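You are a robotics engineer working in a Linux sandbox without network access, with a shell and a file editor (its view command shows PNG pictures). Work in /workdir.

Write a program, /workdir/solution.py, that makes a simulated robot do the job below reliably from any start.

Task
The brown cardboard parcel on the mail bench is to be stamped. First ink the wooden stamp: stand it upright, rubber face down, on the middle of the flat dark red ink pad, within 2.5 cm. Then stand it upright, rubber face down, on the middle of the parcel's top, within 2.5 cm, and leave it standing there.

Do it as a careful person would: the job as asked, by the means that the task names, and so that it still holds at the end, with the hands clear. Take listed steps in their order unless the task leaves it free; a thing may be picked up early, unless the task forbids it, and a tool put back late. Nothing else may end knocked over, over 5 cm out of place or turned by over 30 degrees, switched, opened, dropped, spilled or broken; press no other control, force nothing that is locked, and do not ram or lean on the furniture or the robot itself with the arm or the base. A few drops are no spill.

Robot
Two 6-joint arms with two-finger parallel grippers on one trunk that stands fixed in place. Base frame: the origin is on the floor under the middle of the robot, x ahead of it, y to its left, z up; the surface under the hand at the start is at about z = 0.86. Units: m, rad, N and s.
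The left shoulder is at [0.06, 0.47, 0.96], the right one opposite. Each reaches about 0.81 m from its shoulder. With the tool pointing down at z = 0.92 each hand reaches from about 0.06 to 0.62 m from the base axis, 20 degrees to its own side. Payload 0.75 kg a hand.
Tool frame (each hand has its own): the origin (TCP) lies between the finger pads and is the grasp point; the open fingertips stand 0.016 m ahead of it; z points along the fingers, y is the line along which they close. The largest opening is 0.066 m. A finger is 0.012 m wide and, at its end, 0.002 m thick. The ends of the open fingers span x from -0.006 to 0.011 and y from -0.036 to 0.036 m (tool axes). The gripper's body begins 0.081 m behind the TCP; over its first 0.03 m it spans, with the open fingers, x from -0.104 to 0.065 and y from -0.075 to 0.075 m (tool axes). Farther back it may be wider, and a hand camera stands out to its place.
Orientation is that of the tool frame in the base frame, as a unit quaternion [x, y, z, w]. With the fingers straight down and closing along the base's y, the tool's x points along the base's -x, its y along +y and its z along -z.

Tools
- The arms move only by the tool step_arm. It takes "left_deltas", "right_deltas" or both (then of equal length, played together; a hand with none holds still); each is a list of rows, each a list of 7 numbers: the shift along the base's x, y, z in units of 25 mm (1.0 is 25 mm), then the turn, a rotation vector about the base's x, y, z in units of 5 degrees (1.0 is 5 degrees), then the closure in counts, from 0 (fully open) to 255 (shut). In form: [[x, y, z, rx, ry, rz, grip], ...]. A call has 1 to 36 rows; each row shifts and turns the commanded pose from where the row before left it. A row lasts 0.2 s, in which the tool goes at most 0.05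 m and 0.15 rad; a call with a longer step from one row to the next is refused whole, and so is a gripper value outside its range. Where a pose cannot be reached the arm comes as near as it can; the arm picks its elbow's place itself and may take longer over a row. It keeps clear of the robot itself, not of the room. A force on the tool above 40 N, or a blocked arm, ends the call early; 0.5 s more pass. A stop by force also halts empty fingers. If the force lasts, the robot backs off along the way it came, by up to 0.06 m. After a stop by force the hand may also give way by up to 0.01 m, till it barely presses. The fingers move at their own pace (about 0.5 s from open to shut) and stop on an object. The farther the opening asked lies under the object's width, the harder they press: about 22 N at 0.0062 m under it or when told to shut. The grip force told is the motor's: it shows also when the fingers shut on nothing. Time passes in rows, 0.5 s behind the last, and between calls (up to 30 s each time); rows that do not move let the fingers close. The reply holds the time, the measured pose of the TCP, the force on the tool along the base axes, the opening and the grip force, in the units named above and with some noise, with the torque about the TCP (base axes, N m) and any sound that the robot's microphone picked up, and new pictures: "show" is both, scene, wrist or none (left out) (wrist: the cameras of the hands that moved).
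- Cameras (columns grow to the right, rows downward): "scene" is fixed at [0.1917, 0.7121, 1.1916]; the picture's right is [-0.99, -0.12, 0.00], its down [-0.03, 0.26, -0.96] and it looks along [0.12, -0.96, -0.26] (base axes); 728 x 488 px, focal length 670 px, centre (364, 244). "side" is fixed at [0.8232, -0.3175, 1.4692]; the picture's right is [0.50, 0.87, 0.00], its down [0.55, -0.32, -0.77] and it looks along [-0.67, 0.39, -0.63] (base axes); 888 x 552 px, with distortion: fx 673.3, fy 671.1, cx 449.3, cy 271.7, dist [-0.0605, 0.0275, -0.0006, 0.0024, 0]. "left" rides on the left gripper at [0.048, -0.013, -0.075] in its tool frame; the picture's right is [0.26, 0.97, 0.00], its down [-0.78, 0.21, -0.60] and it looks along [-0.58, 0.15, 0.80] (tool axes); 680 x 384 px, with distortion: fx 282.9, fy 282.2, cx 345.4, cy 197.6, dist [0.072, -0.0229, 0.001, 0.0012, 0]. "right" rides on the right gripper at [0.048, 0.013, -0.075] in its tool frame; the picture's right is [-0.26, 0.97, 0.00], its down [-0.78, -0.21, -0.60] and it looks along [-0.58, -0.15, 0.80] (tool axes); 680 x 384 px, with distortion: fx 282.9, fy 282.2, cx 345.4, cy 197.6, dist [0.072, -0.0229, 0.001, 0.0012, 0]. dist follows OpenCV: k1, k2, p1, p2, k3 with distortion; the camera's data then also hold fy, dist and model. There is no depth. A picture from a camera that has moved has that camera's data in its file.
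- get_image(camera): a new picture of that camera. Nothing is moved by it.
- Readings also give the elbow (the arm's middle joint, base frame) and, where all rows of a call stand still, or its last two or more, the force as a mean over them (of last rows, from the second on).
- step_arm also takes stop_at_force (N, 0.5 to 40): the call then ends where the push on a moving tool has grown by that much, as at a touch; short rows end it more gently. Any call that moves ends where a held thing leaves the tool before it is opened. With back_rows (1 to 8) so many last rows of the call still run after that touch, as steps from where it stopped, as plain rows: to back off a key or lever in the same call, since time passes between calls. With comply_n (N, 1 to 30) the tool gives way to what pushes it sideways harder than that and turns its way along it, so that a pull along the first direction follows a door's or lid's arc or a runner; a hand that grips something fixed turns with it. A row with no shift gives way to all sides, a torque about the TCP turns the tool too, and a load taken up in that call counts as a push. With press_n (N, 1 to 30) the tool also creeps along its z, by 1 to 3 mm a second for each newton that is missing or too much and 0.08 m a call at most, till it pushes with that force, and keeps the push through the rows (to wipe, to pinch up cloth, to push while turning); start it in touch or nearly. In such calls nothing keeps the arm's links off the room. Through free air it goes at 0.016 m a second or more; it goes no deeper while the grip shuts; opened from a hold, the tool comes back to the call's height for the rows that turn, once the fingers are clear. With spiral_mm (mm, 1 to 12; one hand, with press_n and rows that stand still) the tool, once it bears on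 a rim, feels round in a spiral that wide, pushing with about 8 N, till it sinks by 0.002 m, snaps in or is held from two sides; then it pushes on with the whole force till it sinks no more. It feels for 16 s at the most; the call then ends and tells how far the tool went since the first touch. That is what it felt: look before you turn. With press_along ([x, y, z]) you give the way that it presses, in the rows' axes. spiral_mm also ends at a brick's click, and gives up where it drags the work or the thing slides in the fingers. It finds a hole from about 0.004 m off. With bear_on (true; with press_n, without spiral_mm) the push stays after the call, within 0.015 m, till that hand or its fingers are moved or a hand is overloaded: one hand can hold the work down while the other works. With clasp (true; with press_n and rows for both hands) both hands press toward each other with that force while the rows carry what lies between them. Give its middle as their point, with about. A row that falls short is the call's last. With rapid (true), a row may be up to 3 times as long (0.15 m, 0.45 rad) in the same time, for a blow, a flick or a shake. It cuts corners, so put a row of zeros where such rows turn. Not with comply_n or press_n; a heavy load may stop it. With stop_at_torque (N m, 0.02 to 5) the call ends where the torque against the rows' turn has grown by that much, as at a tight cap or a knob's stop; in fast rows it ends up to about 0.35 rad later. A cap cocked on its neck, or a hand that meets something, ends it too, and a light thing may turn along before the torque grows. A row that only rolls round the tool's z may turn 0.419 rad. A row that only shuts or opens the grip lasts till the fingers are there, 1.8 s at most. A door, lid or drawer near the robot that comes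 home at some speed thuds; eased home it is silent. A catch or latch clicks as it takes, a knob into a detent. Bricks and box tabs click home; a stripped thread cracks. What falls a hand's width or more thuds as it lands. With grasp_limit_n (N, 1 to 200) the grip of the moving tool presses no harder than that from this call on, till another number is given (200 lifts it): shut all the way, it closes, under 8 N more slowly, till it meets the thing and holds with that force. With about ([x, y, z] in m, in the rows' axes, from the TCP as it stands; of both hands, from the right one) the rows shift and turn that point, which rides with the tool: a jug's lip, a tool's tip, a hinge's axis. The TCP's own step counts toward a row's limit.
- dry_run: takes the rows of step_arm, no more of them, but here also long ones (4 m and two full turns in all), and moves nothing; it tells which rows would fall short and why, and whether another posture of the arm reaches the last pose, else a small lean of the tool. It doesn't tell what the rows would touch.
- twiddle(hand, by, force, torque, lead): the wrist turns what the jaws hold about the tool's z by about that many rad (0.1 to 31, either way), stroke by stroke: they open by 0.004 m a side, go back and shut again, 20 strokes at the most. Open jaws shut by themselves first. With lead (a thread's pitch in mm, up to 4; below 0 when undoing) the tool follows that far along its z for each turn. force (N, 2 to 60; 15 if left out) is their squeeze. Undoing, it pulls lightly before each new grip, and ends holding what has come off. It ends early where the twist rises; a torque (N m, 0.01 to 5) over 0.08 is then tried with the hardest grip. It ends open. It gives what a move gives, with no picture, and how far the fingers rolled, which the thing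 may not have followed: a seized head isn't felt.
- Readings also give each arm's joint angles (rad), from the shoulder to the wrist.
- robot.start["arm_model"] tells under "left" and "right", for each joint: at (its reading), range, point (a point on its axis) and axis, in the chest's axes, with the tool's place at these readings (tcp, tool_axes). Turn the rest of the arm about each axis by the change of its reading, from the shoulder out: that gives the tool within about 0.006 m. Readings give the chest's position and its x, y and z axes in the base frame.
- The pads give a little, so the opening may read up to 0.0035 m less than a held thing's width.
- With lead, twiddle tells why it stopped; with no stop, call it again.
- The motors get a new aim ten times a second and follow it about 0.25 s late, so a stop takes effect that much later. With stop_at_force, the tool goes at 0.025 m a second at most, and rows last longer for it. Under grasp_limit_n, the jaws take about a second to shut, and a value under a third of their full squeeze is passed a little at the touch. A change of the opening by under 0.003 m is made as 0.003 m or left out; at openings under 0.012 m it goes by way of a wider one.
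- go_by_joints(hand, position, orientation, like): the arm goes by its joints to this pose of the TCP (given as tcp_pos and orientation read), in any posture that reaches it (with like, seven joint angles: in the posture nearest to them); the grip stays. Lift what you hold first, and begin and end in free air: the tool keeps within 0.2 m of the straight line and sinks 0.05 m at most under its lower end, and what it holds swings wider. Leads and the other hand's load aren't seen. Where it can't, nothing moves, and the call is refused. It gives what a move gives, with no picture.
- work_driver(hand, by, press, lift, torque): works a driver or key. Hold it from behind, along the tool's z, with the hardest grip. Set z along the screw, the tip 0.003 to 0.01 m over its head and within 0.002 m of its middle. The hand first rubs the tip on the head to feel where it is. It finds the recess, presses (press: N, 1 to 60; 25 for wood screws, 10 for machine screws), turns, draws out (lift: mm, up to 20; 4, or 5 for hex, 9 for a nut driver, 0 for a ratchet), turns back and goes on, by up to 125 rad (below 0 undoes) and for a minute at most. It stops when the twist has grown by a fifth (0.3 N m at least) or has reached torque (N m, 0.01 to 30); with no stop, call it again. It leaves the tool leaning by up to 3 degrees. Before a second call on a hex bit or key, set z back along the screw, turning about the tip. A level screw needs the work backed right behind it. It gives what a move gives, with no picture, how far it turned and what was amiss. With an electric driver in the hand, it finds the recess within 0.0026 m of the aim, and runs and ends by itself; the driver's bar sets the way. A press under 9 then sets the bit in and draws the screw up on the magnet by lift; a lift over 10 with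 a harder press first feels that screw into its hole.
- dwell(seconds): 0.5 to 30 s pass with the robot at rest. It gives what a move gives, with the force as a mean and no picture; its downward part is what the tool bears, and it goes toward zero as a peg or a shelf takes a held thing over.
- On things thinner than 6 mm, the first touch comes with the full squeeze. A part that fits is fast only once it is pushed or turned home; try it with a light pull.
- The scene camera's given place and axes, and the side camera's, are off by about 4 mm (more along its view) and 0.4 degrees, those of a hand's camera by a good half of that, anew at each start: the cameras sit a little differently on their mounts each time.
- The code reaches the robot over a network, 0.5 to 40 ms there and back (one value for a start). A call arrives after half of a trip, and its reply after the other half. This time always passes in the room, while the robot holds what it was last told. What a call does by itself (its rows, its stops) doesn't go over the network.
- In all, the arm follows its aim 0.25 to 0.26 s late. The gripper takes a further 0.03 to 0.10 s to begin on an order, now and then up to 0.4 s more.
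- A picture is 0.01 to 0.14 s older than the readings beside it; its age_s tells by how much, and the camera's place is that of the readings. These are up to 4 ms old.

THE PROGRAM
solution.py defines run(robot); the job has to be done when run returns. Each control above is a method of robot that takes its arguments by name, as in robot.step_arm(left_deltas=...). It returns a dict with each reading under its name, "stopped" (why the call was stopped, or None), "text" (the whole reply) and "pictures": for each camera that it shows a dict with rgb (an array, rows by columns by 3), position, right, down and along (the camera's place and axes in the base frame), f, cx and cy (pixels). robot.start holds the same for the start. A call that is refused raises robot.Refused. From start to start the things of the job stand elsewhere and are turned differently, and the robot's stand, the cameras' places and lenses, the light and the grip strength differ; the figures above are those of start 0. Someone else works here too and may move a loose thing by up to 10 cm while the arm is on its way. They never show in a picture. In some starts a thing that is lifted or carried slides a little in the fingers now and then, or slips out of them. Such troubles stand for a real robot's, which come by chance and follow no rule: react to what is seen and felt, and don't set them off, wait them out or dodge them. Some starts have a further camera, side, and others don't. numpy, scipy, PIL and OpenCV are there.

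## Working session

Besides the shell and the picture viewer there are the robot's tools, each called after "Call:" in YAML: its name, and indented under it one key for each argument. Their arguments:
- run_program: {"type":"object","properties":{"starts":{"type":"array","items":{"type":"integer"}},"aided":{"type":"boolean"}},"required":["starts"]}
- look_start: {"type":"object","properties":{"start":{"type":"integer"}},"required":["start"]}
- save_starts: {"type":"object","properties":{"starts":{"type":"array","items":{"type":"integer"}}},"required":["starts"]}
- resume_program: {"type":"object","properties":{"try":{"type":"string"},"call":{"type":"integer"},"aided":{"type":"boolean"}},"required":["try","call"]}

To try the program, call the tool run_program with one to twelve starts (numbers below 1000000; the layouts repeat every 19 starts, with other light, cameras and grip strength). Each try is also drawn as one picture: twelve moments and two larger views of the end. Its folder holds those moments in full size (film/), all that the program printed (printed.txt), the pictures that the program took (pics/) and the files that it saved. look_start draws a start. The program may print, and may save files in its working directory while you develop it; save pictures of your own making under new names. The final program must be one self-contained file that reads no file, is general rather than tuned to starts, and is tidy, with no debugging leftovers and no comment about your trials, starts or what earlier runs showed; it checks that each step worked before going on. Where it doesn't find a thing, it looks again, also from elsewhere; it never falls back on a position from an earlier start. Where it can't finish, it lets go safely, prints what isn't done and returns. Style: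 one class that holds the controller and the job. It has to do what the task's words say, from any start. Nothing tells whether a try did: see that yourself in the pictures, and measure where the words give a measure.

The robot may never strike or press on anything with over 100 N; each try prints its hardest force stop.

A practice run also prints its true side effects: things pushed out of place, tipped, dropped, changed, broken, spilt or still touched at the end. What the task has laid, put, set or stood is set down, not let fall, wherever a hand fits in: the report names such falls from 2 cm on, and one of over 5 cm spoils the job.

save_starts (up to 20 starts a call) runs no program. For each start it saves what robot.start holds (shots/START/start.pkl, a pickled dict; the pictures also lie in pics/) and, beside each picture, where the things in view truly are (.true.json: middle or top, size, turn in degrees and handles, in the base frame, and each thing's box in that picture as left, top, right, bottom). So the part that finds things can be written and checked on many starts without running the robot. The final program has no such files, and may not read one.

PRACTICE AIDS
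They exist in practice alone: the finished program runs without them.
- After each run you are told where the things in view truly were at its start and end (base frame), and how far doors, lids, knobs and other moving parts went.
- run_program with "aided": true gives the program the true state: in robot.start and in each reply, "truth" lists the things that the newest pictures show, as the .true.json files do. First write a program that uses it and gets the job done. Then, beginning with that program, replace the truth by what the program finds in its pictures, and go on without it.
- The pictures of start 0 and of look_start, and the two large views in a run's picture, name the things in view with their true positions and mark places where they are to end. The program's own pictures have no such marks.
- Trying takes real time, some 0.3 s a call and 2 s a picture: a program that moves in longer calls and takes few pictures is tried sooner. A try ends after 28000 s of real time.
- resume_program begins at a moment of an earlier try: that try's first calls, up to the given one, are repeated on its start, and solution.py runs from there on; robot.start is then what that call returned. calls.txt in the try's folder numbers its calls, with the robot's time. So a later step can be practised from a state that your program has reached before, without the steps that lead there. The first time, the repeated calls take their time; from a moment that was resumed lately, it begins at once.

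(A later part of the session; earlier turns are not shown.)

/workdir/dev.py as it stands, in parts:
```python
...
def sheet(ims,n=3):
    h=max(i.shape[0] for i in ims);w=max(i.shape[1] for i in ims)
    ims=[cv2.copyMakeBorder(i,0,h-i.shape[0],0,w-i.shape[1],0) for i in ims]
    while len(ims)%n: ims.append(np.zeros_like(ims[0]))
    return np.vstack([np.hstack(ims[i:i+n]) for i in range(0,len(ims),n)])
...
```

```bash
cd /workdir; cut -c1-220 runs/003_start0/printed.txt | sed 's/ parcel.*//' | head -190
```

```text
 right cmd [ 0.22 -0.4   1.1 ] err mm [-0.3 -1.2  6.6] rot [ 1.   0.3 -0.2] F [7.63, 4.65, 5.66] open 0.0659 0.2 None 3.8 [0.387, -0.595, 0.0, 1.95, 0.017, 1.787, -0.019]
=== tilt 0 0.058
      stamp [0.331, 0.174, 0.896] -90.0 0 [0.86, 0.932] pad [0.467, 0.11, 0.866]
 left cmd [0.331 0.174 1.038] err mm [0.3 0.  6.2] rot [-0.6  0.5 -0. ] F [2.46, -3.58, 7.43] open 0.0659 0.0 None 6.5 [0.82, 0.141, 0.0, 1.443, 0.016, 1.555, -0.009]
pre left cmd [0.331 0.174 0.978] err mm [-0.2  2.   7.4] rot [-0.6  0.5 -0. ] F [1.16, -2.65, 6.74] open 0.0659 0.0 None 8.1 [0.819, 0.157, 0.0, 1.621, 0.017, 1.361, -0.016]
at left cmd [0.331 0.174 0.918] err mm [1.  0.8 6. ] rot [-0.7  0.7  0.2] F [2.64, -2.26, 6.27] open 0.0659 0.1 None 10.0 [0.819, 0.222, 0.0, 1.745, 0.017, 1.173, -0.016]
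at left cmd [0.33   0.1732 0.912 ] err mm [1.1 1.8 6.2] rot [-0.9  0.6  0.3] F [2.77, -1.93, 6.66] open 0.0659 0.1 None 11.1 [0.819, 0.227, 0.0, 1.759, 0.017, 1.152, -0.016]
shut left cmd [0.33   0.1732 0.912 ] err mm [0.6 1.6 4.4] rot [-0.6  0.6  0.2] F [3.88, -1.56, 8.52] open 0.0253 22.0 None 13.1 [0.82, 0.23, 0.0, 1.761, 0.017, 1.15, -0.017]
      stamp [0.331, 0.174, 0.896] -90.0 0 [0.86, 0.932] pad [0.467, 0.11, 0.866]
lift left cmd [0.33   0.1732 0.962 ] err mm [ -2.7   2.7 -12.1] rot [0.9 2.1 0. ] F [-0.32, 1.85, -9.71] open 0.0253 21.7 None 14.7 [0.826, 0.206, 0.0, 1.677, 0.017, 1.297, -0.014]
      stamp [0.327, 0.175, 0.93] -91.0 2 [0.893, 0.967] pad [0.467, 0.11, 0.866]
down left cmd [0.33   0.1732 0.92  ] err mm [-0.1 -0.3  6.9] rot [-0.8  0.5  0.1] F [2.2, -2.58, 6.17] open 0.0253 22.2 None 16.1 [0.826, 0.218, 0.0, 1.74, 0.017, 1.182, -0.014]
      stamp [0.331, 0.172, 0.907] -90.0 0 [0.87, 0.943] pad [0.467, 0.11, 0.866]
down left cmd [0.33   0.1732 0.915 ] err mm [-0.1 -0.6  6.3] rot [-0.8  0.5  0.1] F [2.27, -2.62, 6.78] open 0.0253 22.5 None 17.2 [0.826, 0.225, 0.0, 1.749, 0.017, 1.164, -0.014]
      stamp [0.331, 0.172, 0.901] -90.0 0 [0.865, 0.937] pad [0.467, 0.11, 0.866]
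down left cmd [0.33   0.1732 0.91  ] err mm [-0.1 -0.2  6.5] rot [-0.8  0.5  0.1] F [1.79, -3.05, 5.95] open 0.0253 21.8 None 18.4 [0.826, 0.23, 0.0, 1.759, 0.017, 1.148, -0.014]
      stamp [0.33, 0.172, 0.896] -90.0 0 [0.86, 0.932] pad [0.467, 0.11, 0.866]
down left cmd [0.33   0.1732 0.905 ] err mm [ 0.3 -0.5 11.1] rot [-1.   0.3  0.1] F [5.56, -4.43, 18.25] open 0.0253 21.5 None 19.6 [0.826, 0.229, 0.0, 1.763, 0.017, 1.14, -0.014]
      stamp [0.331, 0.172, 0.896] -90.0 0 [0.86, 0.932] pad [0.467, 0.11, 0.866]
down left cmd [0.33   0.1732 0.9   ] err mm [ 0.4 -0.5 16. ] rot [-1.5 -0.2  0.1] F [3.0, -2.52, 23.54] open 0.0253 21.9 None 20.8 [0.826, 0.223, 0.0, 1.772, 0.017, 1.127, -0.014]
      stamp [0.331, 0.172, 0.896] -90.0 0 [0.86, 0.932] pad [0.467, 0.11, 0.866]
ease left cmd [0.33   0.1732 0.908 ] err mm [ 0.2 -0.4  8.1] rot [-1.4 -0.1  0.1] F [-2.79, 4.03, 6.54] open 0.0253 21.5 None 21.9 [0.826, 0.223, 0.0, 1.772, 0.017, 1.127, -0.014]
      stamp [0.331, 0.172, 0.896] -90.0 0 [0.86, 0.932] pad [0.467, 0.11, 0.866]
open left cmd [0.33   0.1732 0.908 ] err mm [-1.3  1.1  3.7] rot [-0.6  0.6  0.1] F [-3.14, 4.4, 1.65] open 0.0659 0.0 None 23.7 [0.826, 0.234, 0.0, 1.772, 0.017, 1.136, -0.014]
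      stamp [0.331, 0.172, 0.896] -90.0 0 [0.86, 0.932] pad [0.467, 0.11, 0.866]
 left cmd [0.33   0.1732 0.998 ] err mm [ -0.3   1.9 -10.8] rot [1.  2.3 0. ] F [-1.88, 0.08, -8.91] open 0.0659 0.0 None 25.5 [0.822, 0.185, 0.0, 1.578, 0.017, 1.421, -0.014]
=== tilt 0.8 0.058
      stamp [0.331, 0.172, 0.896] -90.0 0 [0.86, 0.932] pad [0.467, 0.11, 0.866]
 left cmd [0.302  0.2038 1.0198] err mm [ 0.7  0.8 -1.7] rot [ 0.4  1.1 -0.5] F [8.69, -8.75, 3.64] open 0.0659 0.1 None 28.3 [0.817, -0.407, 0.0, 2.316, 0.059, 0.452, -0.065]
pre left cmd [0.302  0.2038 0.9598] err mm [-0.   0.2  8.6] rot [-0.8  0.2 -0.7] F [0.65, -1.26, 7.62] open 0.0659 0.1 None 29.8 [0.817, -0.328, 0.0, 2.449, 0.131, 0.218, -0.14]
at left cmd [0.331 0.172 0.918] err mm [-3.5  4.5  1.3] rot [ 0.1  1.  -0.5] F [-8.21, 9.18, 2.64] open 0.0659 0.0 None 31.8 [0.822, -0.08, 0.0, 2.396, 0.463, 0.044, -0.469]
at left cmd [0.3345 0.1675 0.9167] err mm [-3.4  4.1  1. ] rot [ 0.1  1.  -0.4] F [-7.28, 9.16, 3.05] open 0.0659 0.0 None 32.9 [0.824, -0.058, 0.0, 2.377, 0.529, 0.04, -0.534]
shut left cmd [0.3345 0.1675 0.9167] err mm [-3.1  2.2  1.7] rot [-0.   0.8 -0.7] F [-7.05, 7.01, 1.33] open 0.0266 22.0 None 34.9 [0.824, -0.056, 0.0, 2.374, 0.623, 0.04, -0.632]
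      stamp [0.335, 0.174, 0.898] -90.0 6 [0.86, 0.936] pad [0.467, 0.11, 0.866]
lift left cmd [0.3345 0.1675 0.9667] err mm [ -2.5   1.9 -10.2] rot [ 1.1  1.7 -0.8] F [0.0, 0.38, -11.37] open 0.0266 22.1 None 36.5 [0.824, -0.141, 0.0, 2.295, 0.105, 0.223, -0.112]
      stamp [0.334, 0.173, 0.936] -90.0 7 [0.898, 0.973] pad [0.467, 0.11, 0.866]
down left cmd [0.3345 0.1675 0.9247] err mm [-0.2 -0.4  6. ] rot [-0.5  0.5 -0.7] F [2.88, -0.52, 7.01] open 0.0266 21.7 None 38.1 [0.824, -0.077, 0.0, 2.351, 0.309, 0.072, -0.316]
      stamp [0.338, 0.171, 0.91] -90.0 5 [0.872, 0.948] pad [0.467, 0.11, 0.866]
down left cmd [0.3345 0.1675 0.9197] err mm [-0.6 -0.4  6.1] rot [-0.5  0.5 -0.7] F [3.9, 0.21, 6.49] open 0.0266 21.9 None 39.3 [0.824, -0.065, 0.0, 2.358, 0.431, 0.052, -0.436]
      stamp [0.338, 0.171, 0.905] -90.0 5 [0.867, 0.944] pad [0.467, 0.11, 0.866]
down left cmd [0.3345 0.1675 0.9147] err mm [-0.4  0.2  6.9] rot [-0.3  0.4 -0.5] F [4.43, 0.93, 5.86] open 0.0266 21.9 None 40.5 [0.826, -0.054, 0.0, 2.363, 0.517, 0.038, -0.522]
      stamp [0.338, 0.171, 0.901] -90.0 5 [0.863, 0.94] pad [0.467, 0.11, 0.866]
down left cmd [0.3345 0.1675 0.9097] err mm [ 0.2 -0.1  8.3] rot [-0.2  0.3 -0.3] F [3.72, 1.6, 5.95] open 0.0266 21.9 None 42.0 [0.827, -0.044, 0.0, 2.367, 0.628, 0.023, -0.634]
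      stamp [0.339, 0.171, 0.898] -90.0 5 [0.86, 0.936] pad [0.467, 0.11, 0.866]
down left cmd [0.3345 0.1675 0.9047] err mm [ 0.5 -1.7 12.4] rot [-0.3 -0.4 -0.5] F [2.39, 4.28, 8.0] open 0.0266 22.5 None 43.9 [0.834, -0.037, 0.0, 2.367, 0.681, 0.005, -0.689]
      stamp [0.339, 0.17, 0.897] -90.0 6 [0.86, 0.935] pad [0.467, 0.11, 0.866]
ease left cmd [0.3345 0.1675 0.9127] err mm [ 0.4 -1.8  4.4] rot [-0.3 -0.4 -0.5] F [2.7, -1.9, 2.4] open 0.0266 21.7 None 44.6 [0.834, -0.037, 0.0, 2.368, 0.707, 0.005, -0.716]
      stamp [0.339, 0.17, 0.897] -90.0 6 [0.86, 0.935] pad [0.467, 0.11, 0.866]
open left cmd [0.3345 0.1675 0.9127] err mm [ 0.  -1.   3.4] rot [-0.3  0.1 -0.2] F [1.95, -1.43, 0.81] open 0.0656 0.1 None 46.4 [0.833, -0.037, 0.0, 2.368, 0.759, 0.01, -0.761]
      stamp [0.335, 0.17, 0.896] -90.0 0 [0.86, 0.932] pad [0.467, 0.11, 0.866]
 left cmd [0.3055 0.1993 0.9845] err mm [ 0.6  0.9 -7.4] rot [ 0.9  1.2 -0.1] F [5.97, -4.47, -5.38] open 0.0656 0.2 None 48.5 [0.826, -0.319, 0.0, 2.391, 0.035, 0.297, -0.038]
=== tilt 0.8 0.03
      stamp [0.335, 0.17, 0.896] -90.0 0 [0.86, 0.932] pad [0.467, 0.11, 0.866]
 left cmd [0.3059 0.2017 0.9918] err mm [ -1.5   2.2 -11.1] rot [ 1.3  1.6 -0.2] F [0.41, -0.91, -10.76] open 0.0656 0.1 None 49.6 [0.822, -0.337, 0.0, 2.386, 0.03, 0.33, -0.031]
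pre left cmd [0.3059 0.2017 0.9318] err mm [1.2 0.4 1.9] rot [-0.   0.5 -0.1] F [1.37, -1.24, 7.66] open 0.0656 0.0 None 51.2 [0.82, -0.223, 0.0, 2.489, 0.141, 0.08, -0.143]
at left cmd [0.335 0.17  0.89 ] err mm [-21.3  25.4  24.7] rot [0.7 1.  0.2] F [-9.0, 9.2, 1.9] open 0.0656 0.1 None 52.3 [0.824, -0.138, 0.0, 2.477, 0.176, 0.024, -0.176]
at left cmd [0.3563 0.1446 0.8653] err mm [-21.7  23.6  26.3] rot [ 0.5  0.7 -0. ] F [-8.74, 8.58, 4.51] open 0.0659 0.3 None 54.4 [0.831, 0.03, 0.0, 2.388, -0.061, -0.059, 0.061]
shut left cmd [0.3563 0.1446 0.8653] err mm [-21.3  22.8  26.5] rot [ 0.5  0.7 -0.4] F [-9.03, 8.14, 4.15] open 0.031 21.9 None 56.1 [0.829, 0.031, 0.0, 2.386, -0.126, -0.063, 0.12]
      stamp [0.35, 0.165, 0.897] -44.0 1 [0.86, 0.933] pad [0.467, 0.11, 0.866]
lift left cmd [0.3563 0.1446 0.9153] err mm [-21.4  26.  -22.8] rot [1.9 1.8 0.2] F [0.8, 3.3, -11.6] open 0.031 22.6 None 56.9 [0.827, 0.023, 0.0, 2.375, -0.162, -0.012, 0.161]
      stamp [0.349, 0.167, 0.897] -44.0 1 [0.86, 0.933] pad [0.467, 0.11, 0.866]
down left cmd [0.3563 0.1446 0.8733] err mm [-14.3  14.   12.2] rot [-1.9 -1.7 -0.4] F [-4.31, 3.16, 25.21] open 0.031 21.8 None 58.3 [0.833, 0.086, 0.0, 2.386, -0.03, -0.173, 0.024]
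      stamp [0.357, 0.158, 0.896] -44.0 0 [0.86, 0.932] pad [0.467, 0.11, 0.866]
down left cmd [0.3563 0.1446 0.8683] err mm [-13.6  13.1  14.7] rot [-2.2 -2.2 -0.3] F [-3.04, 3.88, 27.08] open 0.031 22.3 None 59.5 [0.836, 0.098, 0.0, 2.391, 0.005, -0.201, -0.009]
      stamp [0.357, 0.158, 0.896] -44.0 0 [0.86, 0.932] pad [0.467, 0.11, 0.866]
down left cmd [0.3563 0.1446 0.8633] err mm [-13.   12.1  16.8] rot [-2.4 -2.5 -0.3] F [-1.59, 2.25, 28.26] open 0.031 22.2 None 60.6 [0.836, 0.112, 0.0, 2.395, 0.009, -0.227, -0.012]
      stamp [0.357, 0.158, 0.896] -44.0 0 [0.86, 0.932] pad [0.467, 0.11, 0.866]
down left cmd [0.3563 0.1446 0.8583] err mm [-12.6  11.5  19.9] rot [-2.8 -2.8 -0.3] F [-2.94, 4.21, 31.54] open 0.0314 21.7 None 61.8 [0.838, 0.12, 0.0, 2.396, 0.014, -0.246, -0.016]
      stamp [0.357, 0.158, 0.896] -44.0 0 [0.86, 0.932] pad [0.467, 0.11, 0.866]
down left cmd [0.3563 0.1446 0.8533] err mm [-12.6  11.   24.9] rot [-3.3 -3.3 -0.5] F [-8.68, 8.31, 37.98] open 0.031 22.2 stopped in row 3 (left hand): the force on the tool passed its limit at 40 N (the readings are f
clock: 62.9
left_tcp_pos: [0.3437, 0.1556, 0.8782]
left_orientation: [0.37, 0.825, -0.172, 0.39]
left_force: [-2.7, -1.2, -0.6]
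left_mean force: [-8.68, 8.31, 37.98]
left_moment: [-0.14, -0.09, 0.05]
left_opening: 0.031
left_grip_force: 22.2
left_joint angles: [0.836, 0.124, 0.0, 2.402, -0.002, -0.265, -0.005]
left_elbow: [0.1238, 0.3991, 1.2499]
right_tcp_pos: [0.2174, -0.4023, 1.1069]
right_orientation: [-0.203, 0.979, 0.01, 0.0]
right_force: [1.9, 2.0, 4.5]
right_mean force: [1.92, 0.74, 0.78]
right_moment: [-0.1, 0.19, -0.03]
right_opening: 0.0659
right_grip_force: 0.0
right_joint angles: [0.384, -0.606, 0.0, 1.955, 0.019, 1.791, -0.021]
right_elbow: [-0.0529, -0.516, 1.2411]
left joints allow a turn about the tool's z of: [2.967, -3.142]
chest position: [0.0002, -0.0001, 0.9602]
chest axes: [[1.0, 0.0, 0.0], [0.0, 1.0, 0.0], [0.0, 0.0, 1.0]]
stops so far: 1, the hardest at 40 N
stopped in row 3 (left hand): the force on the tool passed its limit at 40 N (the readings are from after the stop); the commanded pose is now the measured one
      stamp [0.358, 0.158, 0.896] -45.0 0 [0.86, 0.932] pad [0.467, 0.11, 0.866]
ease left cmd [0.3437 0.1556 0.8862] err mm [ 0.2  1.7 -6. ] rot [0.6 0.2 0.2] F [-1.01, 0.91, -7.58] open 0.031 22.3 None 64.0 [0.836, 0.101, 0.0, 2.351, 0.056, -0.101, -0.054]
      stamp [0.357, 0.158, 0.897] -44.0 3 [0.86, 0.935] pad [0.467, 0.11, 0.866]
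open left cmd [0.3437 0.1556 0.8862] err mm [-0.6  1.1 -5.6] rot [0.3 0.5 0.2] F [-0.97, -0.2, -6.78] open 0.0659 0.1 None 65.8 [0.836, 0.101, 0.0, 2.349, 0.007, -0.098, -0.003]
      stamp [0.355, 0.159, 0.896] -44.0 0 [0.86, 0.932] pad [0.467, 0.11, 0.866]
 left cmd [0.3146 0.1873 0.958 ] err mm [ 1.6 -2.2 -2.1] rot [0.2 0.4 0.4] F [8.06, -9.92, -3.37] open 0.0659 0.1 None 67.6 [0.841, -0.218, 0.0, 2.389, -0.03, 0.176, 0.037]
=== tilt 1.1 0.058
      stamp [0.355, 0.159, 0.896] -44.0 0 [0.86, 0.932] pad [0.467, 0.11, 0.866]
 left cmd [0.3182 0.1978 1.0052] err mm [ 1.3 -4.4 -2.6] rot [0.3 0.8 0.1] F [8.47, -10.1, 0.7] open 0.0659 0.0 None 69.4 [0.82, -0.349, 0.0, 2.51, 0.051, -0.105, -0.04]
pre left cmd [0.3182 0.1978 0.9452] err mm [ 2.5 -3.2  6.3] rot [-0.6 -0.3  0.2] F [1.75, -1.56, 8.38] open 0.0659 0.2 None 70.9 [0.813, -0.188, 0.0, 2.609, 0.003, -0.389, 0.0]
at left cmd [0.355 0.159 0.918] err mm [-0.8  1.7  0.2] rot [0.  0.4 0.3] F [-6.79, 8.92, 5.08] open 0.0659 0.1 None 73.1 [0.81, 0.061, 0.0, 2.471, 0.0, -0.483, 0.003]
at left cmd [0.3558 0.1573 0.9178] err mm [-0.6  2.2  0.7] rot [-0.   0.3  0.4] F [-6.42, 9.46, 4.51] open 0.0659 0.1 None 74.2 [0.812, 0.065, 0.0, 2.466, 0.003, -0.483, 0.002]
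shut left cmd [0.3558 0.1573 0.9178] err mm [-0.7  1.   1.4] rot [-0.2  0.2  0.4] F [-5.89, 6.71, 2.0] open 0.0259 22.3 None 76.1 [0.817, 0.065, 0.0, 2.464, 0.017, -0.485, -0.007]
      stamp [0.361, 0.164, 0.898] -44.0 13 [0.86, 0.937] pad [0.467, 0.11, 0.866]
lift left cmd [0.3558 0.1573 0.9678] err mm [ -0.3   0.3 -11. ] rot [1.  1.2 0.1] F [-2.36, -0.26, -11.74] open 0.0259 21.4 None 77.7 [0.813, -0.061, 0.0, 2.41, -0.003, -0.281, 0.005]
      stamp [0.36, 0.162, 0.936] -45.0 13 [0.897, 0.975] pad [0.467, 0.11, 0.866]
down left cmd [0.3558 0.1573 0.9258] err mm [ 1.4 -0.9  6.9] rot [-0.6 -0.1  0.3] F [2.78, -1.56, 6.94] open 0.0259 21.6 None 79.1 [0.813, 0.03, 0.0, 2.447, 0.003, -0.443, 0.003]
      stamp [0.363, 0.162, 0.912] -45.0 13 [0.873, 0.951] pad [0.467, 0.11, 0.866]
down left cmd [0.3558 0.1573 0.9208] err mm [ 1.8 -1.1  6.6] rot [-0.6  0.   0.4] F [3.07, -0.59, 7.52] open 0.0259 22.1 None 80.3 [0.813, 0.047, 0.0, 2.45, 0.007, -0.463, 0.0]
      stamp [0.364, 0.162, 0.907] -44.0 13 [0.868, 0.946] pad [0.467, 0.11, 0.866]
down left cmd [0.3558 0.1573 0.9158] err mm [ 1.5 -1.1  6.1] rot [-0.6 -0.1  0.4] F [3.13, -1.69, 7.86] open 0.0259 21.6 None 81.5 [0.813, 0.066, 0.0, 2.456, 0.007, -0.489, 0.0]
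      stamp [0.363, 0.162, 0.901] -44.0 13 [0.862, 0.94] pad [0.467, 0.11, 0.866]
down left cmd [0.3558 0.1573 0.9108] err mm [ 1.8 -1.6  8.3] rot [-0.8 -0.4  0.3] F [1.19, -2.02, 9.19] open 0.0259 22.2 None 82.7 [0.813, 0.08, 0.0, 2.459, 0.005, -0.513, 0.002]
      stamp [0.364, 0.162, 0.898] -45.0 13 [0.86, 0.937] pad [0.467, 0.11, 0.866]
down left cmd [0.3558 0.1573 0.9058] err mm [ 2.7 -2.6 13.3] rot [-1.5 -1.1  0.1] F [-1.01, -1.16, 13.45] open 0.0259 21.7 None 83.8 [0.813, 0.091, 0.0, 2.461, 0.003, -0.541, 0.002]
      stamp [0.364, 0.161, 0.899] -45.0 13 [0.86, 0.938] pad [0.467, 0.11, 0.866]
ease left cmd [0.3558 0.1573 0.9138] err mm [ 1.9 -1.6  5.1] rot [-0.8 -0.6  0.1] F [-0.18, -1.8, -2.49] open 0.0259 21.8 None 85.0 [0.812, 0.082, 0.0, 2.461, -0.002, -0.518, 0.002]
      stamp [0.364, 0.162, 0.898] -45.0 13 [0.86, 0.937] pad [0.467, 0.11, 0.866]
open left cmd [0.3558 0.1573 0.9138] err mm [ 1.6 -0.3  2.8] rot [-0.3 -0.3 -0.1] F [-0.03, -1.28, -0.95] open 0.0659 0.0 None 86.8 [0.81, 0.082, 0.0, 2.461, -0.009, -0.508, 0.005]
      stamp [0.357, 0.156, 0.896] -45.0 0 [0.86, 0.932] pad [0.467, 0.11, 0.866]
 left cmd [0.319  0.1961 0.971 ] err mm [ 3.6 -1.7 -1.9] rot [0.2 0.1 0.1] F [8.87, -9.69, -5.09] open 0.0659 0.2 None 88.6 [0.812, -0.248, 0.0, 2.571, 0.007, -0.278, -0.007]
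=== tilt 1.1 0.03
      stamp [0.357, 0.156, 0.896] -45.0 0 [0.86, 0.932] pad [0.467, 0.11, 0.866]
 left cmd [0.3203 0.1948 0.9772] err mm [ 0.1  0.8 -7.9] rot [0.6 0.6 0.1] F [1.32, -1.93, -11.26] open 0.0659 0.1 None 89.7 [0.812, -0.262, 0.0, 2.571, -0.003, -0.251, 0.002]
pre left cmd [0.3203 0.1948 0.9172] err mm [ 1.1 -3.9  6.1] rot [-0.8 -0.3  0.2] F [3.5, -0.8, 8.33] open 0.0659 0.0 None 91.3 [0.824, -0.066, 0.0, 2.63, 0.023, -0.534, -0.01]
at left cmd [0.357 0.156 0.89 ] err mm [-4.6  1.6  1.3] rot [ 0.2  0.2 -0. ] F [-7.72, 7.27, 6.25] open 0.0659 0.1 None 93.2 [0.822, 0.162, 0.0, 2.482, 0.012, -0.599, -0.007]
at left cmd [0.3616 0.1544 0.8887] err mm [-4.2 -0.2  2.3] rot [-0.   0.1 -0. ] F [-9.16, 7.68, 3.86] open 0.0659 0.2 None 94.3 [0.819, 0.176, 0.0, 2.464, 0.014, -0.599, -0.007]
shut left cmd [0.3616 0.1544 0.8887] err mm [-3.   0.4  2.4] rot [-0.   0.1  0.2] F [-7.21, 7.04, 4.33] open 0.031 21.8 None 96.1 [0.819, 0.176, 0.0, 2.461, 0.021, -0.593, -0.009]
      stamp [0.37, 0.164, 0.896] -42.0 0 [0.86, 0.933] pad [0.435, 0.06, 0.866]
lift left cmd [0.3616 0.1544 0.9387] err mm [ -3.1   1.7 -13. ] rot [0.9 1.2 0.1] F [-2.08, 1.86, -12.22] open 0.031 22.1 None 97.7 [0.813, 0.044, 0.0, 2.433, 0.016, -0.407, -0.007]
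      stamp [0.369, 0.164, 0.931] -42.0 2 [0.894, 0.968] pad [0.435, 0.06, 0.866]
down left cmd [0.3616 0.1544 0.8967] err mm [ 0.3 -1.4  5. ] rot [-0.6 -0.2  0.2] F [2.36, -3.09, 7.26] open 0.031 22.6 None 99.1 [0.812, 0.152, 0.0, 2.447, 0.005, -0.565, 0.0]
      stamp [0.373, 0.162, 0.907] -42.0 1 [0.87, 0.944] pad [0.435, 0.06, 0.866]
down left cmd [0.3616 0.1544 0.8917] err mm [ 0.8 -1.3  4.1] rot [-0.5  0.1  0.3] F [1.21, 0.25, 7.09] open 0.031 21.4 None 100.2 [0.812, 0.171, 0.0, 2.447, 0.009, -0.581, 0.002]
      stamp [0.374, 0.162, 0.901] -42.0 1 [0.865, 0.938] pad [0.435, 0.06, 0.866]
down left cmd [0.3616 0.1544 0.8867] err mm [ 1.  -1.7  4.7] rot [-0.6  0.1  0.5] F [1.79, -0.25, 7.08] open 0.031 22.3 None 101.4 [0.813, 0.188, 0.0, 2.449, 0.016, -0.602, 0.0]
      stamp [0.374, 0.162, 0.897] -42.0 1 [0.86, 0.933] pad [0.435, 0.06, 0.866]
down left cmd [0.3616 0.1544 0.8817] err mm [ 1.8 -2.5  9. ] rot [-1.1 -0.5  0.4] F [0.28, 0.65, 11.04] open 0.031 22.0 None 102.6 [0.813, 0.201, 0.0, 2.449, 0.014, -0.627, -0.002]
      stamp [0.375, 0.161, 0.896] -42.0 1 [0.86, 0.932] pad [0.435, 0.06, 0.866]
down left cmd [0.3616 0.1544 0.8767] err mm [ 2.1 -3.4 13.4] rot [-1.4 -1.   0.3] F [-3.51, 3.35, 14.53] open 0.031 22.0 None 103.8 [0.813, 0.209, 0.0, 2.449, 0.012, -0.648, -0.002]
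      stamp [0.376, 0.16, 0.896] -42.0 0 [0.86, 0.932] pad [0.435, 0.06, 0.866]
ease left cmd [0.3616 0.1544 0.8847] err mm [ 1.7 -2.9  5.5] rot [-1.  -0.7  0.3] F [1.04, -0.27, -1.32] open 0.031 22.1 None 105.0 [0.813, 0.204, 0.0, 2.449, 0.012, -0.634, -0.003]
      stamp [0.375, 0.16, 0.896] -42.0 0 [0.86, 0.932] pad [0.435, 0.06, 0.866]
open left cmd [0.3616 0.1544 0.8847] err mm [ 0.7 -1.6  2.4] rot [-0.3 -0.2  0.5] F [1.12, 0.11, -0.34] open 0.0659 0.1 None 106.7 [0.815, 0.204, 0.0, 2.449, 0.023, -0.616, -0.012]
      stamp [0.375, 0.16, 0.896] -42.0 0 [0.86, 0.932] pad [0.435, 0.06, 0.866]
 left cmd [0.3249 0.1932 0.9419] err mm [ 2.5 -4.5 -1.1] rot [0.3 0.2 0.2] F [8.69, -9.12, -7.45] open 0.0659 0.1 None 108.5 [0.817, -0.126, 0.0, 2.585, 0.031, -0.41, -0.023]
=== tilt 0 0.045
      stamp [0.375, 0.16, 0.896] -42.0 0 [0.86, 0.932] pad [0.435, 0.06, 0.866]
 left cmd [0.375 0.16  1.025] err mm [-1.8 -3.   1.9] rot [ 0.1 -0.1  0. ] F [-12.67, 12.32, -7.56] open 0.0659 0.0 None 112.1 [0.787, 0.288, 0.0, 1.295, -0.003, 1.557, 0.009]
pre left cmd [0.375 0.16  0.965] err mm [-0.5 -3.3  5.3] rot [-0.3 -0.5  0. ] F [2.13, -3.68, 6.49] open 0.0659 0.1 None 113.6 [0.785, 0.307, 0.0, 1.457, -0.005, 1.368, 0.009]
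at left cmd [0.375 0.16  0.905] err mm [-0.4 -2.6  6.8] rot [-0.3 -0.5  0. ] F [2.21, -3.42, 6.68] open 0.0659 0.1 None 115.7 [0.784, 0.361, 0.0, 1.58, -0.005, 1.192, 0.009]
at left cmd [0.3754 0.1626 0.8982] err mm [ 0.1 -3.2  5.9] rot [-0.3 -0.5  0.2] F [2.73, -3.67, 6.77] open 0.0659 0.1 None 116.9 [0.778, 0.368, 0.0, 1.595, -0.002, 1.169, 0.009]
shut left cmd [0.3754 0.1626 0.8982] err mm [ 0.6 -2.9  5.7] rot [-0.3 -0.5  0.2] F [-1.37, 0.76, 5.33] open 0.0224 22.3 None 118.8 [0.777, 0.368, 0.0, 1.595, -0.002, 1.169, 0.007]
      stamp [0.376, 0.161, 0.896] -42.0 1 [0.86, 0.933] pad [0.435, 0.06, 0.866]
lift left cmd [0.3754 0.1626 0.9482] err mm [ -1.8   1.1 -15.4] rot [1.4 1.4 0.2] F [-1.54, 1.31, -9.46] open 0.0224 21.8 None 120.4 [0.775, 0.351, 0.0, 1.52, -0.002, 1.306, 0.005]
      stamp [0.373, 0.164, 0.925] -42.0 3 [0.888, 0.963] pad [0.435, 0.06, 0.866]
down left cmd [0.3754 0.1626 0.9062] err mm [ 0.2 -1.2  5.2] rot [-0.3 -0.4  0.2] F [3.33, -2.43, 5.71] open 0.0224 21.9 None 121.8 [0.775, 0.356, 0.0, 1.587, -0.003, 1.19, 0.007]
      stamp [0.376, 0.162, 0.904] -42.0 1 [0.867, 0.94] pad [0.435, 0.06, 0.866]
down left cmd [0.3754 0.1626 0.9012] err mm [ 0.3 -1.3  5.9] rot [-0.3 -0.4  0.2] F [3.11, -2.31, 6.34] open 0.0224 22.6 None 123.0 [0.775, 0.363, 0.0, 1.593, -0.003, 1.178, 0.007]
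      stamp [0.376, 0.162, 0.899] -42.0 1 [0.863, 0.936] pad [0.435, 0.06, 0.866]
down left cmd [0.3754 0.1626 0.8962] err mm [ 0.1 -2.8  7.3] rot [-0.4 -0.6  0.1] F [4.15, -3.81, 10.66] open 0.0224 22.0 None 124.2 [0.778, 0.368, 0.0, 1.599, -0.003, 1.164, 0.007]
      stamp [0.376, 0.161, 0.896] -41.0 0 [0.86, 0.932] pad [0.435, 0.06, 0.866]
down left cmd [0.3754 0.1626 0.8912] err mm [ 0.8 -3.7 10.9] rot [-0.6 -1.   0.1] F [4.66, -4.14, 13.37] open 0.0218 22.6 None 125.3 [0.778, 0.368, 0.0, 1.604, -0.003, 1.152, 0.007]
      stamp [0.376, 0.161, 0.896] -41.0 0 [0.86, 0.932] pad [0.435, 0.06, 0.866]
down left cmd [0.3754 0.1626 0.8862] err mm [ 1.4 -4.3 13.9] rot [-1.  -1.2  0.2] F [2.57, -1.9, 14.85] open 0.0208 22.3 None 126.5 [0.778, 0.368, 0.0, 1.609, -0.003, 1.138, 0.009]
      stamp [0.376, 0.161, 0.896] -42.0 0 [0.86, 0.932] pad [0.435, 0.06, 0.866]
ease left cmd [0.3754 0.1626 0.8942] err mm [-0.4 -3.   5.9] rot [-0.5 -0.8  0.2] F [-6.01, 6.64, 1.64] open 0.0208 22.1 None 127.7 [0.778, 0.368, 0.0, 1.609, -0.003, 1.148, 0.01]
      stamp [0.374, 0.162, 0.896] -42.0 0 [0.86, 0.932] pad [0.435, 0.06, 0.866]
open left cmd [0.3754 0.1626 0.8942] err mm [-1.2 -2.   4. ] rot [-0.  -0.4  0.2] F [-6.86, 7.01, 0.41] open 0.0659 0.1 None 129.6 [0.778, 0.374, 0.0, 1.607, -0.003, 1.155, 0.01]
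      stamp [0.374, 0.162, 0.896] -42.0 0 [0.86, 0.932] pad [0.435, 0.06, 0.866]
 left cmd [0.3754 0.1626 0.9842] err mm [  0.1  -2.2 -13.7] rot [1.5 1.4 0.2] F [-1.72, 0.93, -8.73] open 0.0659 0.1 None 131.4 [0.778, 0.332, 0.0, 1.419, -0.003, 1.428, 0.009]
```

View /workdir/runs/003_start0/film.png

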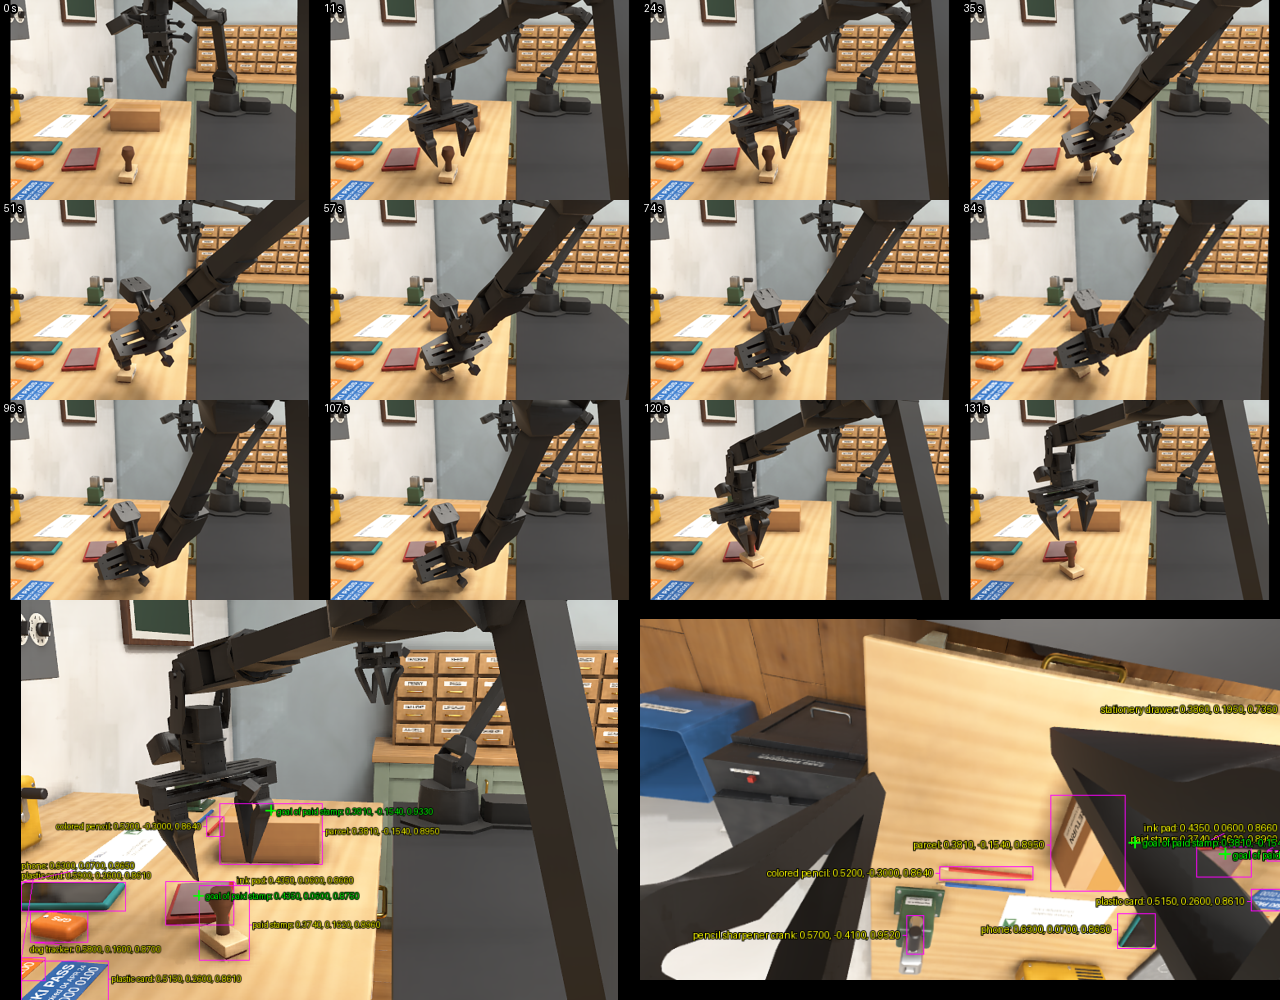

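```bash
cd /workdir; python3 -c "
from dev import *
L=pickle.load(open('runs/003_start0/log.pkl','rb'))
std=set(L[1][4].keys())
for l in L:
    if l[0]=='go':
        r=l[4]
        ex=[x for x in r['text'].split('\n') if not x.startswith(('clock','left_','right_','chest','left joints allow','right joints allow'))]
        if ex: print(r['clock'],l[5],ex, set(r)-std)
ims=[]
for l in L:
    if l[0]=='go' and l[5] in('pre','at','shut') and l[4]['pictures']:
        ims.append(l[4]['pictures']['left']['rgb'][...,::-1])
del ims[6:9]
cv2.imwrite('tmp/o.png',sheet(ims))
"
```

```text
44.6 ease ["left hand out of reach, approached as far as the arm can: row 1 (row 1: the arm can't take that pose from this posture; short by 0.003 m and 0.0 rad)"] {"left joints allow a turn about the tool's z of", 'left hand out of reach, approached as far as the arm can'}
52.3 at ["left hand out of reach, approached as far as the arm can: row 2 (row 2: the arm can't take that pose from this posture; short by 0.003 m and 0.0 rad)"] {"left joints allow a turn about the tool's z of", 'left hand out of reach, approached as far as the arm can'}
56.9 lift ["left hand out of reach, approached as far as the arm can: row 1 (row 1: the arm can't take that pose from this posture; short by 0.003 m and 0.0 rad)"] {"left joints allow a turn about the tool's z of", 'left hand out of reach, approached as far as the arm can'}
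62.9 down ['stops so far: 1, the hardest at 40 N', 'stopped in row 3 (left hand): the force on the tool passed its limit at 40 N (the readings are from after the stop); the commanded pose is now the measured one'] {'stops so far', 'stopped in row 3 (left hand)', "left joints allow a turn about the tool's z of"}
64.0 ease ['stops so far: 1, the hardest at 40 N'] {'stops so far', "left joints allow a turn about the tool's z of"}
65.8 open ['stops so far: 1, the hardest at 40 N'] {'stops so far', "left joints allow a turn about the tool's z of"}
67.6  ['stops so far: 1, the hardest at 40 N'] {'stops so far', "left joints allow a turn about the tool's z of"}
69.4  ['stops so far: 1, the hardest at 40 N'] {'stops so far', "left joints allow a turn about the tool's z of"}
70.9 pre ['stops so far: 1, the hardest at 40 N'] {'stops so far', "left joints allow a turn about the tool's z of"}
73.1 at ['stops so far: 1, the hardest at 40 N'] {'stops so far', "left joints allow a turn about the tool's z of"}
74.2 at ['stops so far: 1, the hardest at 40 N'] {'stops so far', "left joints allow a turn about the tool's z of"}
76.1 shut ['stops so far: 1, the hardest at 40 N'] {'stops so far', "left joints allow a turn about the tool's z of"}
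77.7 lift ['stops so far: 1, the hardest at 40 N'] {'stops so far', "left joints allow a turn about the tool's z of"}
79.1 down ['stops so far: 1, the hardest at 40 N'] {'stops so far', "left joints allow a turn about the tool's z of"}
80.3 down ['stops so far: 1, the hardest at 40 N'] {'stops so far', "left joints allow a turn about the tool's z of"}
81.5 down ['stops so far: 1, the hardest at 40 N'] {'stops so far', "left joints allow a turn about the tool's z of"}
82.7 down ['stops so far: 1, the hardest at 40 N'] {'stops so far', "left joints allow a turn about the tool's z of"}
83.8 down ['stops so far: 1, the hardest at 40 N'] {'stops so far', "left joints allow a turn about the tool's z of"}
85.0 ease ['stops so far: 1, the hardest at 40 N'] {'stops so far', "left joints allow a turn about the tool's z of"}
86.8 open ['stops so far: 1, the hardest at 40 N'] {'stops so far', "left joints allow a turn about the tool's z of"}
88.6  ['stops so far: 1, the hardest at 40 N'] {'stops so far', "left joints allow a turn about the tool's z of"}
89.7  ['stops so far: 1, the hardest at 40 N'] {'stops so far', "left joints allow a turn about the tool's z of"}
91.3 pre ['stops so far: 1, the hardest at 40 N'] {'stops so far', "left joints allow a turn about the tool's z of"}
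93.2 at ['stops so far: 1, the hardest at 40 N'] {'stops so far', "left joints allow a turn about the tool's z of"}
94.3 at ['stops so far: 1, the hardest at 40 N'] {'stops so far', "left joints allow a turn about the tool's z of"}
96.1 shut ['stops so far: 1, the hardest at 40 N'] {'stops so far', "left joints allow a turn about the tool's z of"}
97.7 lift ['stops so far: 1, the hardest at 40 N'] {'stops so far', "left joints allow a turn about the tool's z of"}
99.1 down ['stops so far: 1, the hardest at 40 N'] {'stops so far', "left joints allow a turn about the tool's z of"}
100.2 down ['stops so far: 1, the hardest at 40 N'] {'stops so far', "left joints allow a turn about the tool's z of"}
101.4 down ['stops so far: 1, the hardest at 40 N'] {'stops so far', "left joints allow a turn about the tool's z of"}
102.6 down ['stops so far: 1, the hardest at 40 N'] {'stops so far', "left joints allow a turn about the tool's z of"}
103.8 down ['stops so far: 1, the hardest at 40 N'] {'stops so far', "left joints allow a turn about the tool's z of"}
105.0 ease ['stops so far: 1, the hardest at 40 N'] {'stops so far', "left joints allow a turn about the tool's z of"}
106.7 open ['stops so far: 1, the hardest at 40 N'] {'stops so far', "left joints allow a turn about the tool's z of"}
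108.5  ['stops so far: 1, the hardest at 40 N'] {'stops so far', "left joints allow a turn about the tool's z of"}
112.1  ['stops so far: 1, the hardest at 40 N'] {'stops so far', "left joints allow a turn about the tool's z of"}
113.6 pre ['stops so far: 1, the hardest at 40 N'] {'stops so far', "left joints allow a turn about the tool's z of"}
115.7 at ['stops so far: 1, the hardest at 40 N'] {'stops so far', "left joints allow a turn about the tool's z of"}
116.9 at ['stops so far: 1, the hardest at 40 N'] {'stops so far', "left joints allow a turn about the tool's z of"}
118.8 shut ['stops so far: 1, the hardest at 40 N'] {'stops so far', "left joints allow a turn about the tool's z of"}
120.4 lift ['stops so far: 1, the hardest at 40 N'] {'stops so far', "left joints allow a turn about the tool's z of"}
121.8 down ['stops so far: 1, the hardest at 40 N'] {'stops so far', "left joints allow a turn about the tool's z of"}
123.0 down ['stops so far: 1, the hardest at 40 N'] {'stops so far', "left joints allow a turn about the tool's z of"}
124.2 down ['stops so far: 1, the hardest at 40 N'] {'stops so far', "left joints allow a turn about the tool's z of"}
125.3 down ['stops so far: 1, the hardest at 40 N'] {'stops so far', "left joints allow a turn about the tool's z of"}
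126.5 down ['stops so far: 1, the hardest at 40 N'] {'stops so far', "left joints allow a turn about the tool's z of"}
127.7 ease ['stops so far: 1, the hardest at 40 N'] {'stops so far', "left joints allow a turn about the tool's z of"}
129.6 open ['stops so far: 1, the hardest at 40 N'] {'stops so far', "left joints allow a turn about the tool's z of"}
131.4  ['stops so far: 1, the hardest at 40 N'] {'stops so far', "left joints allow a turn about the tool's z of"}
```

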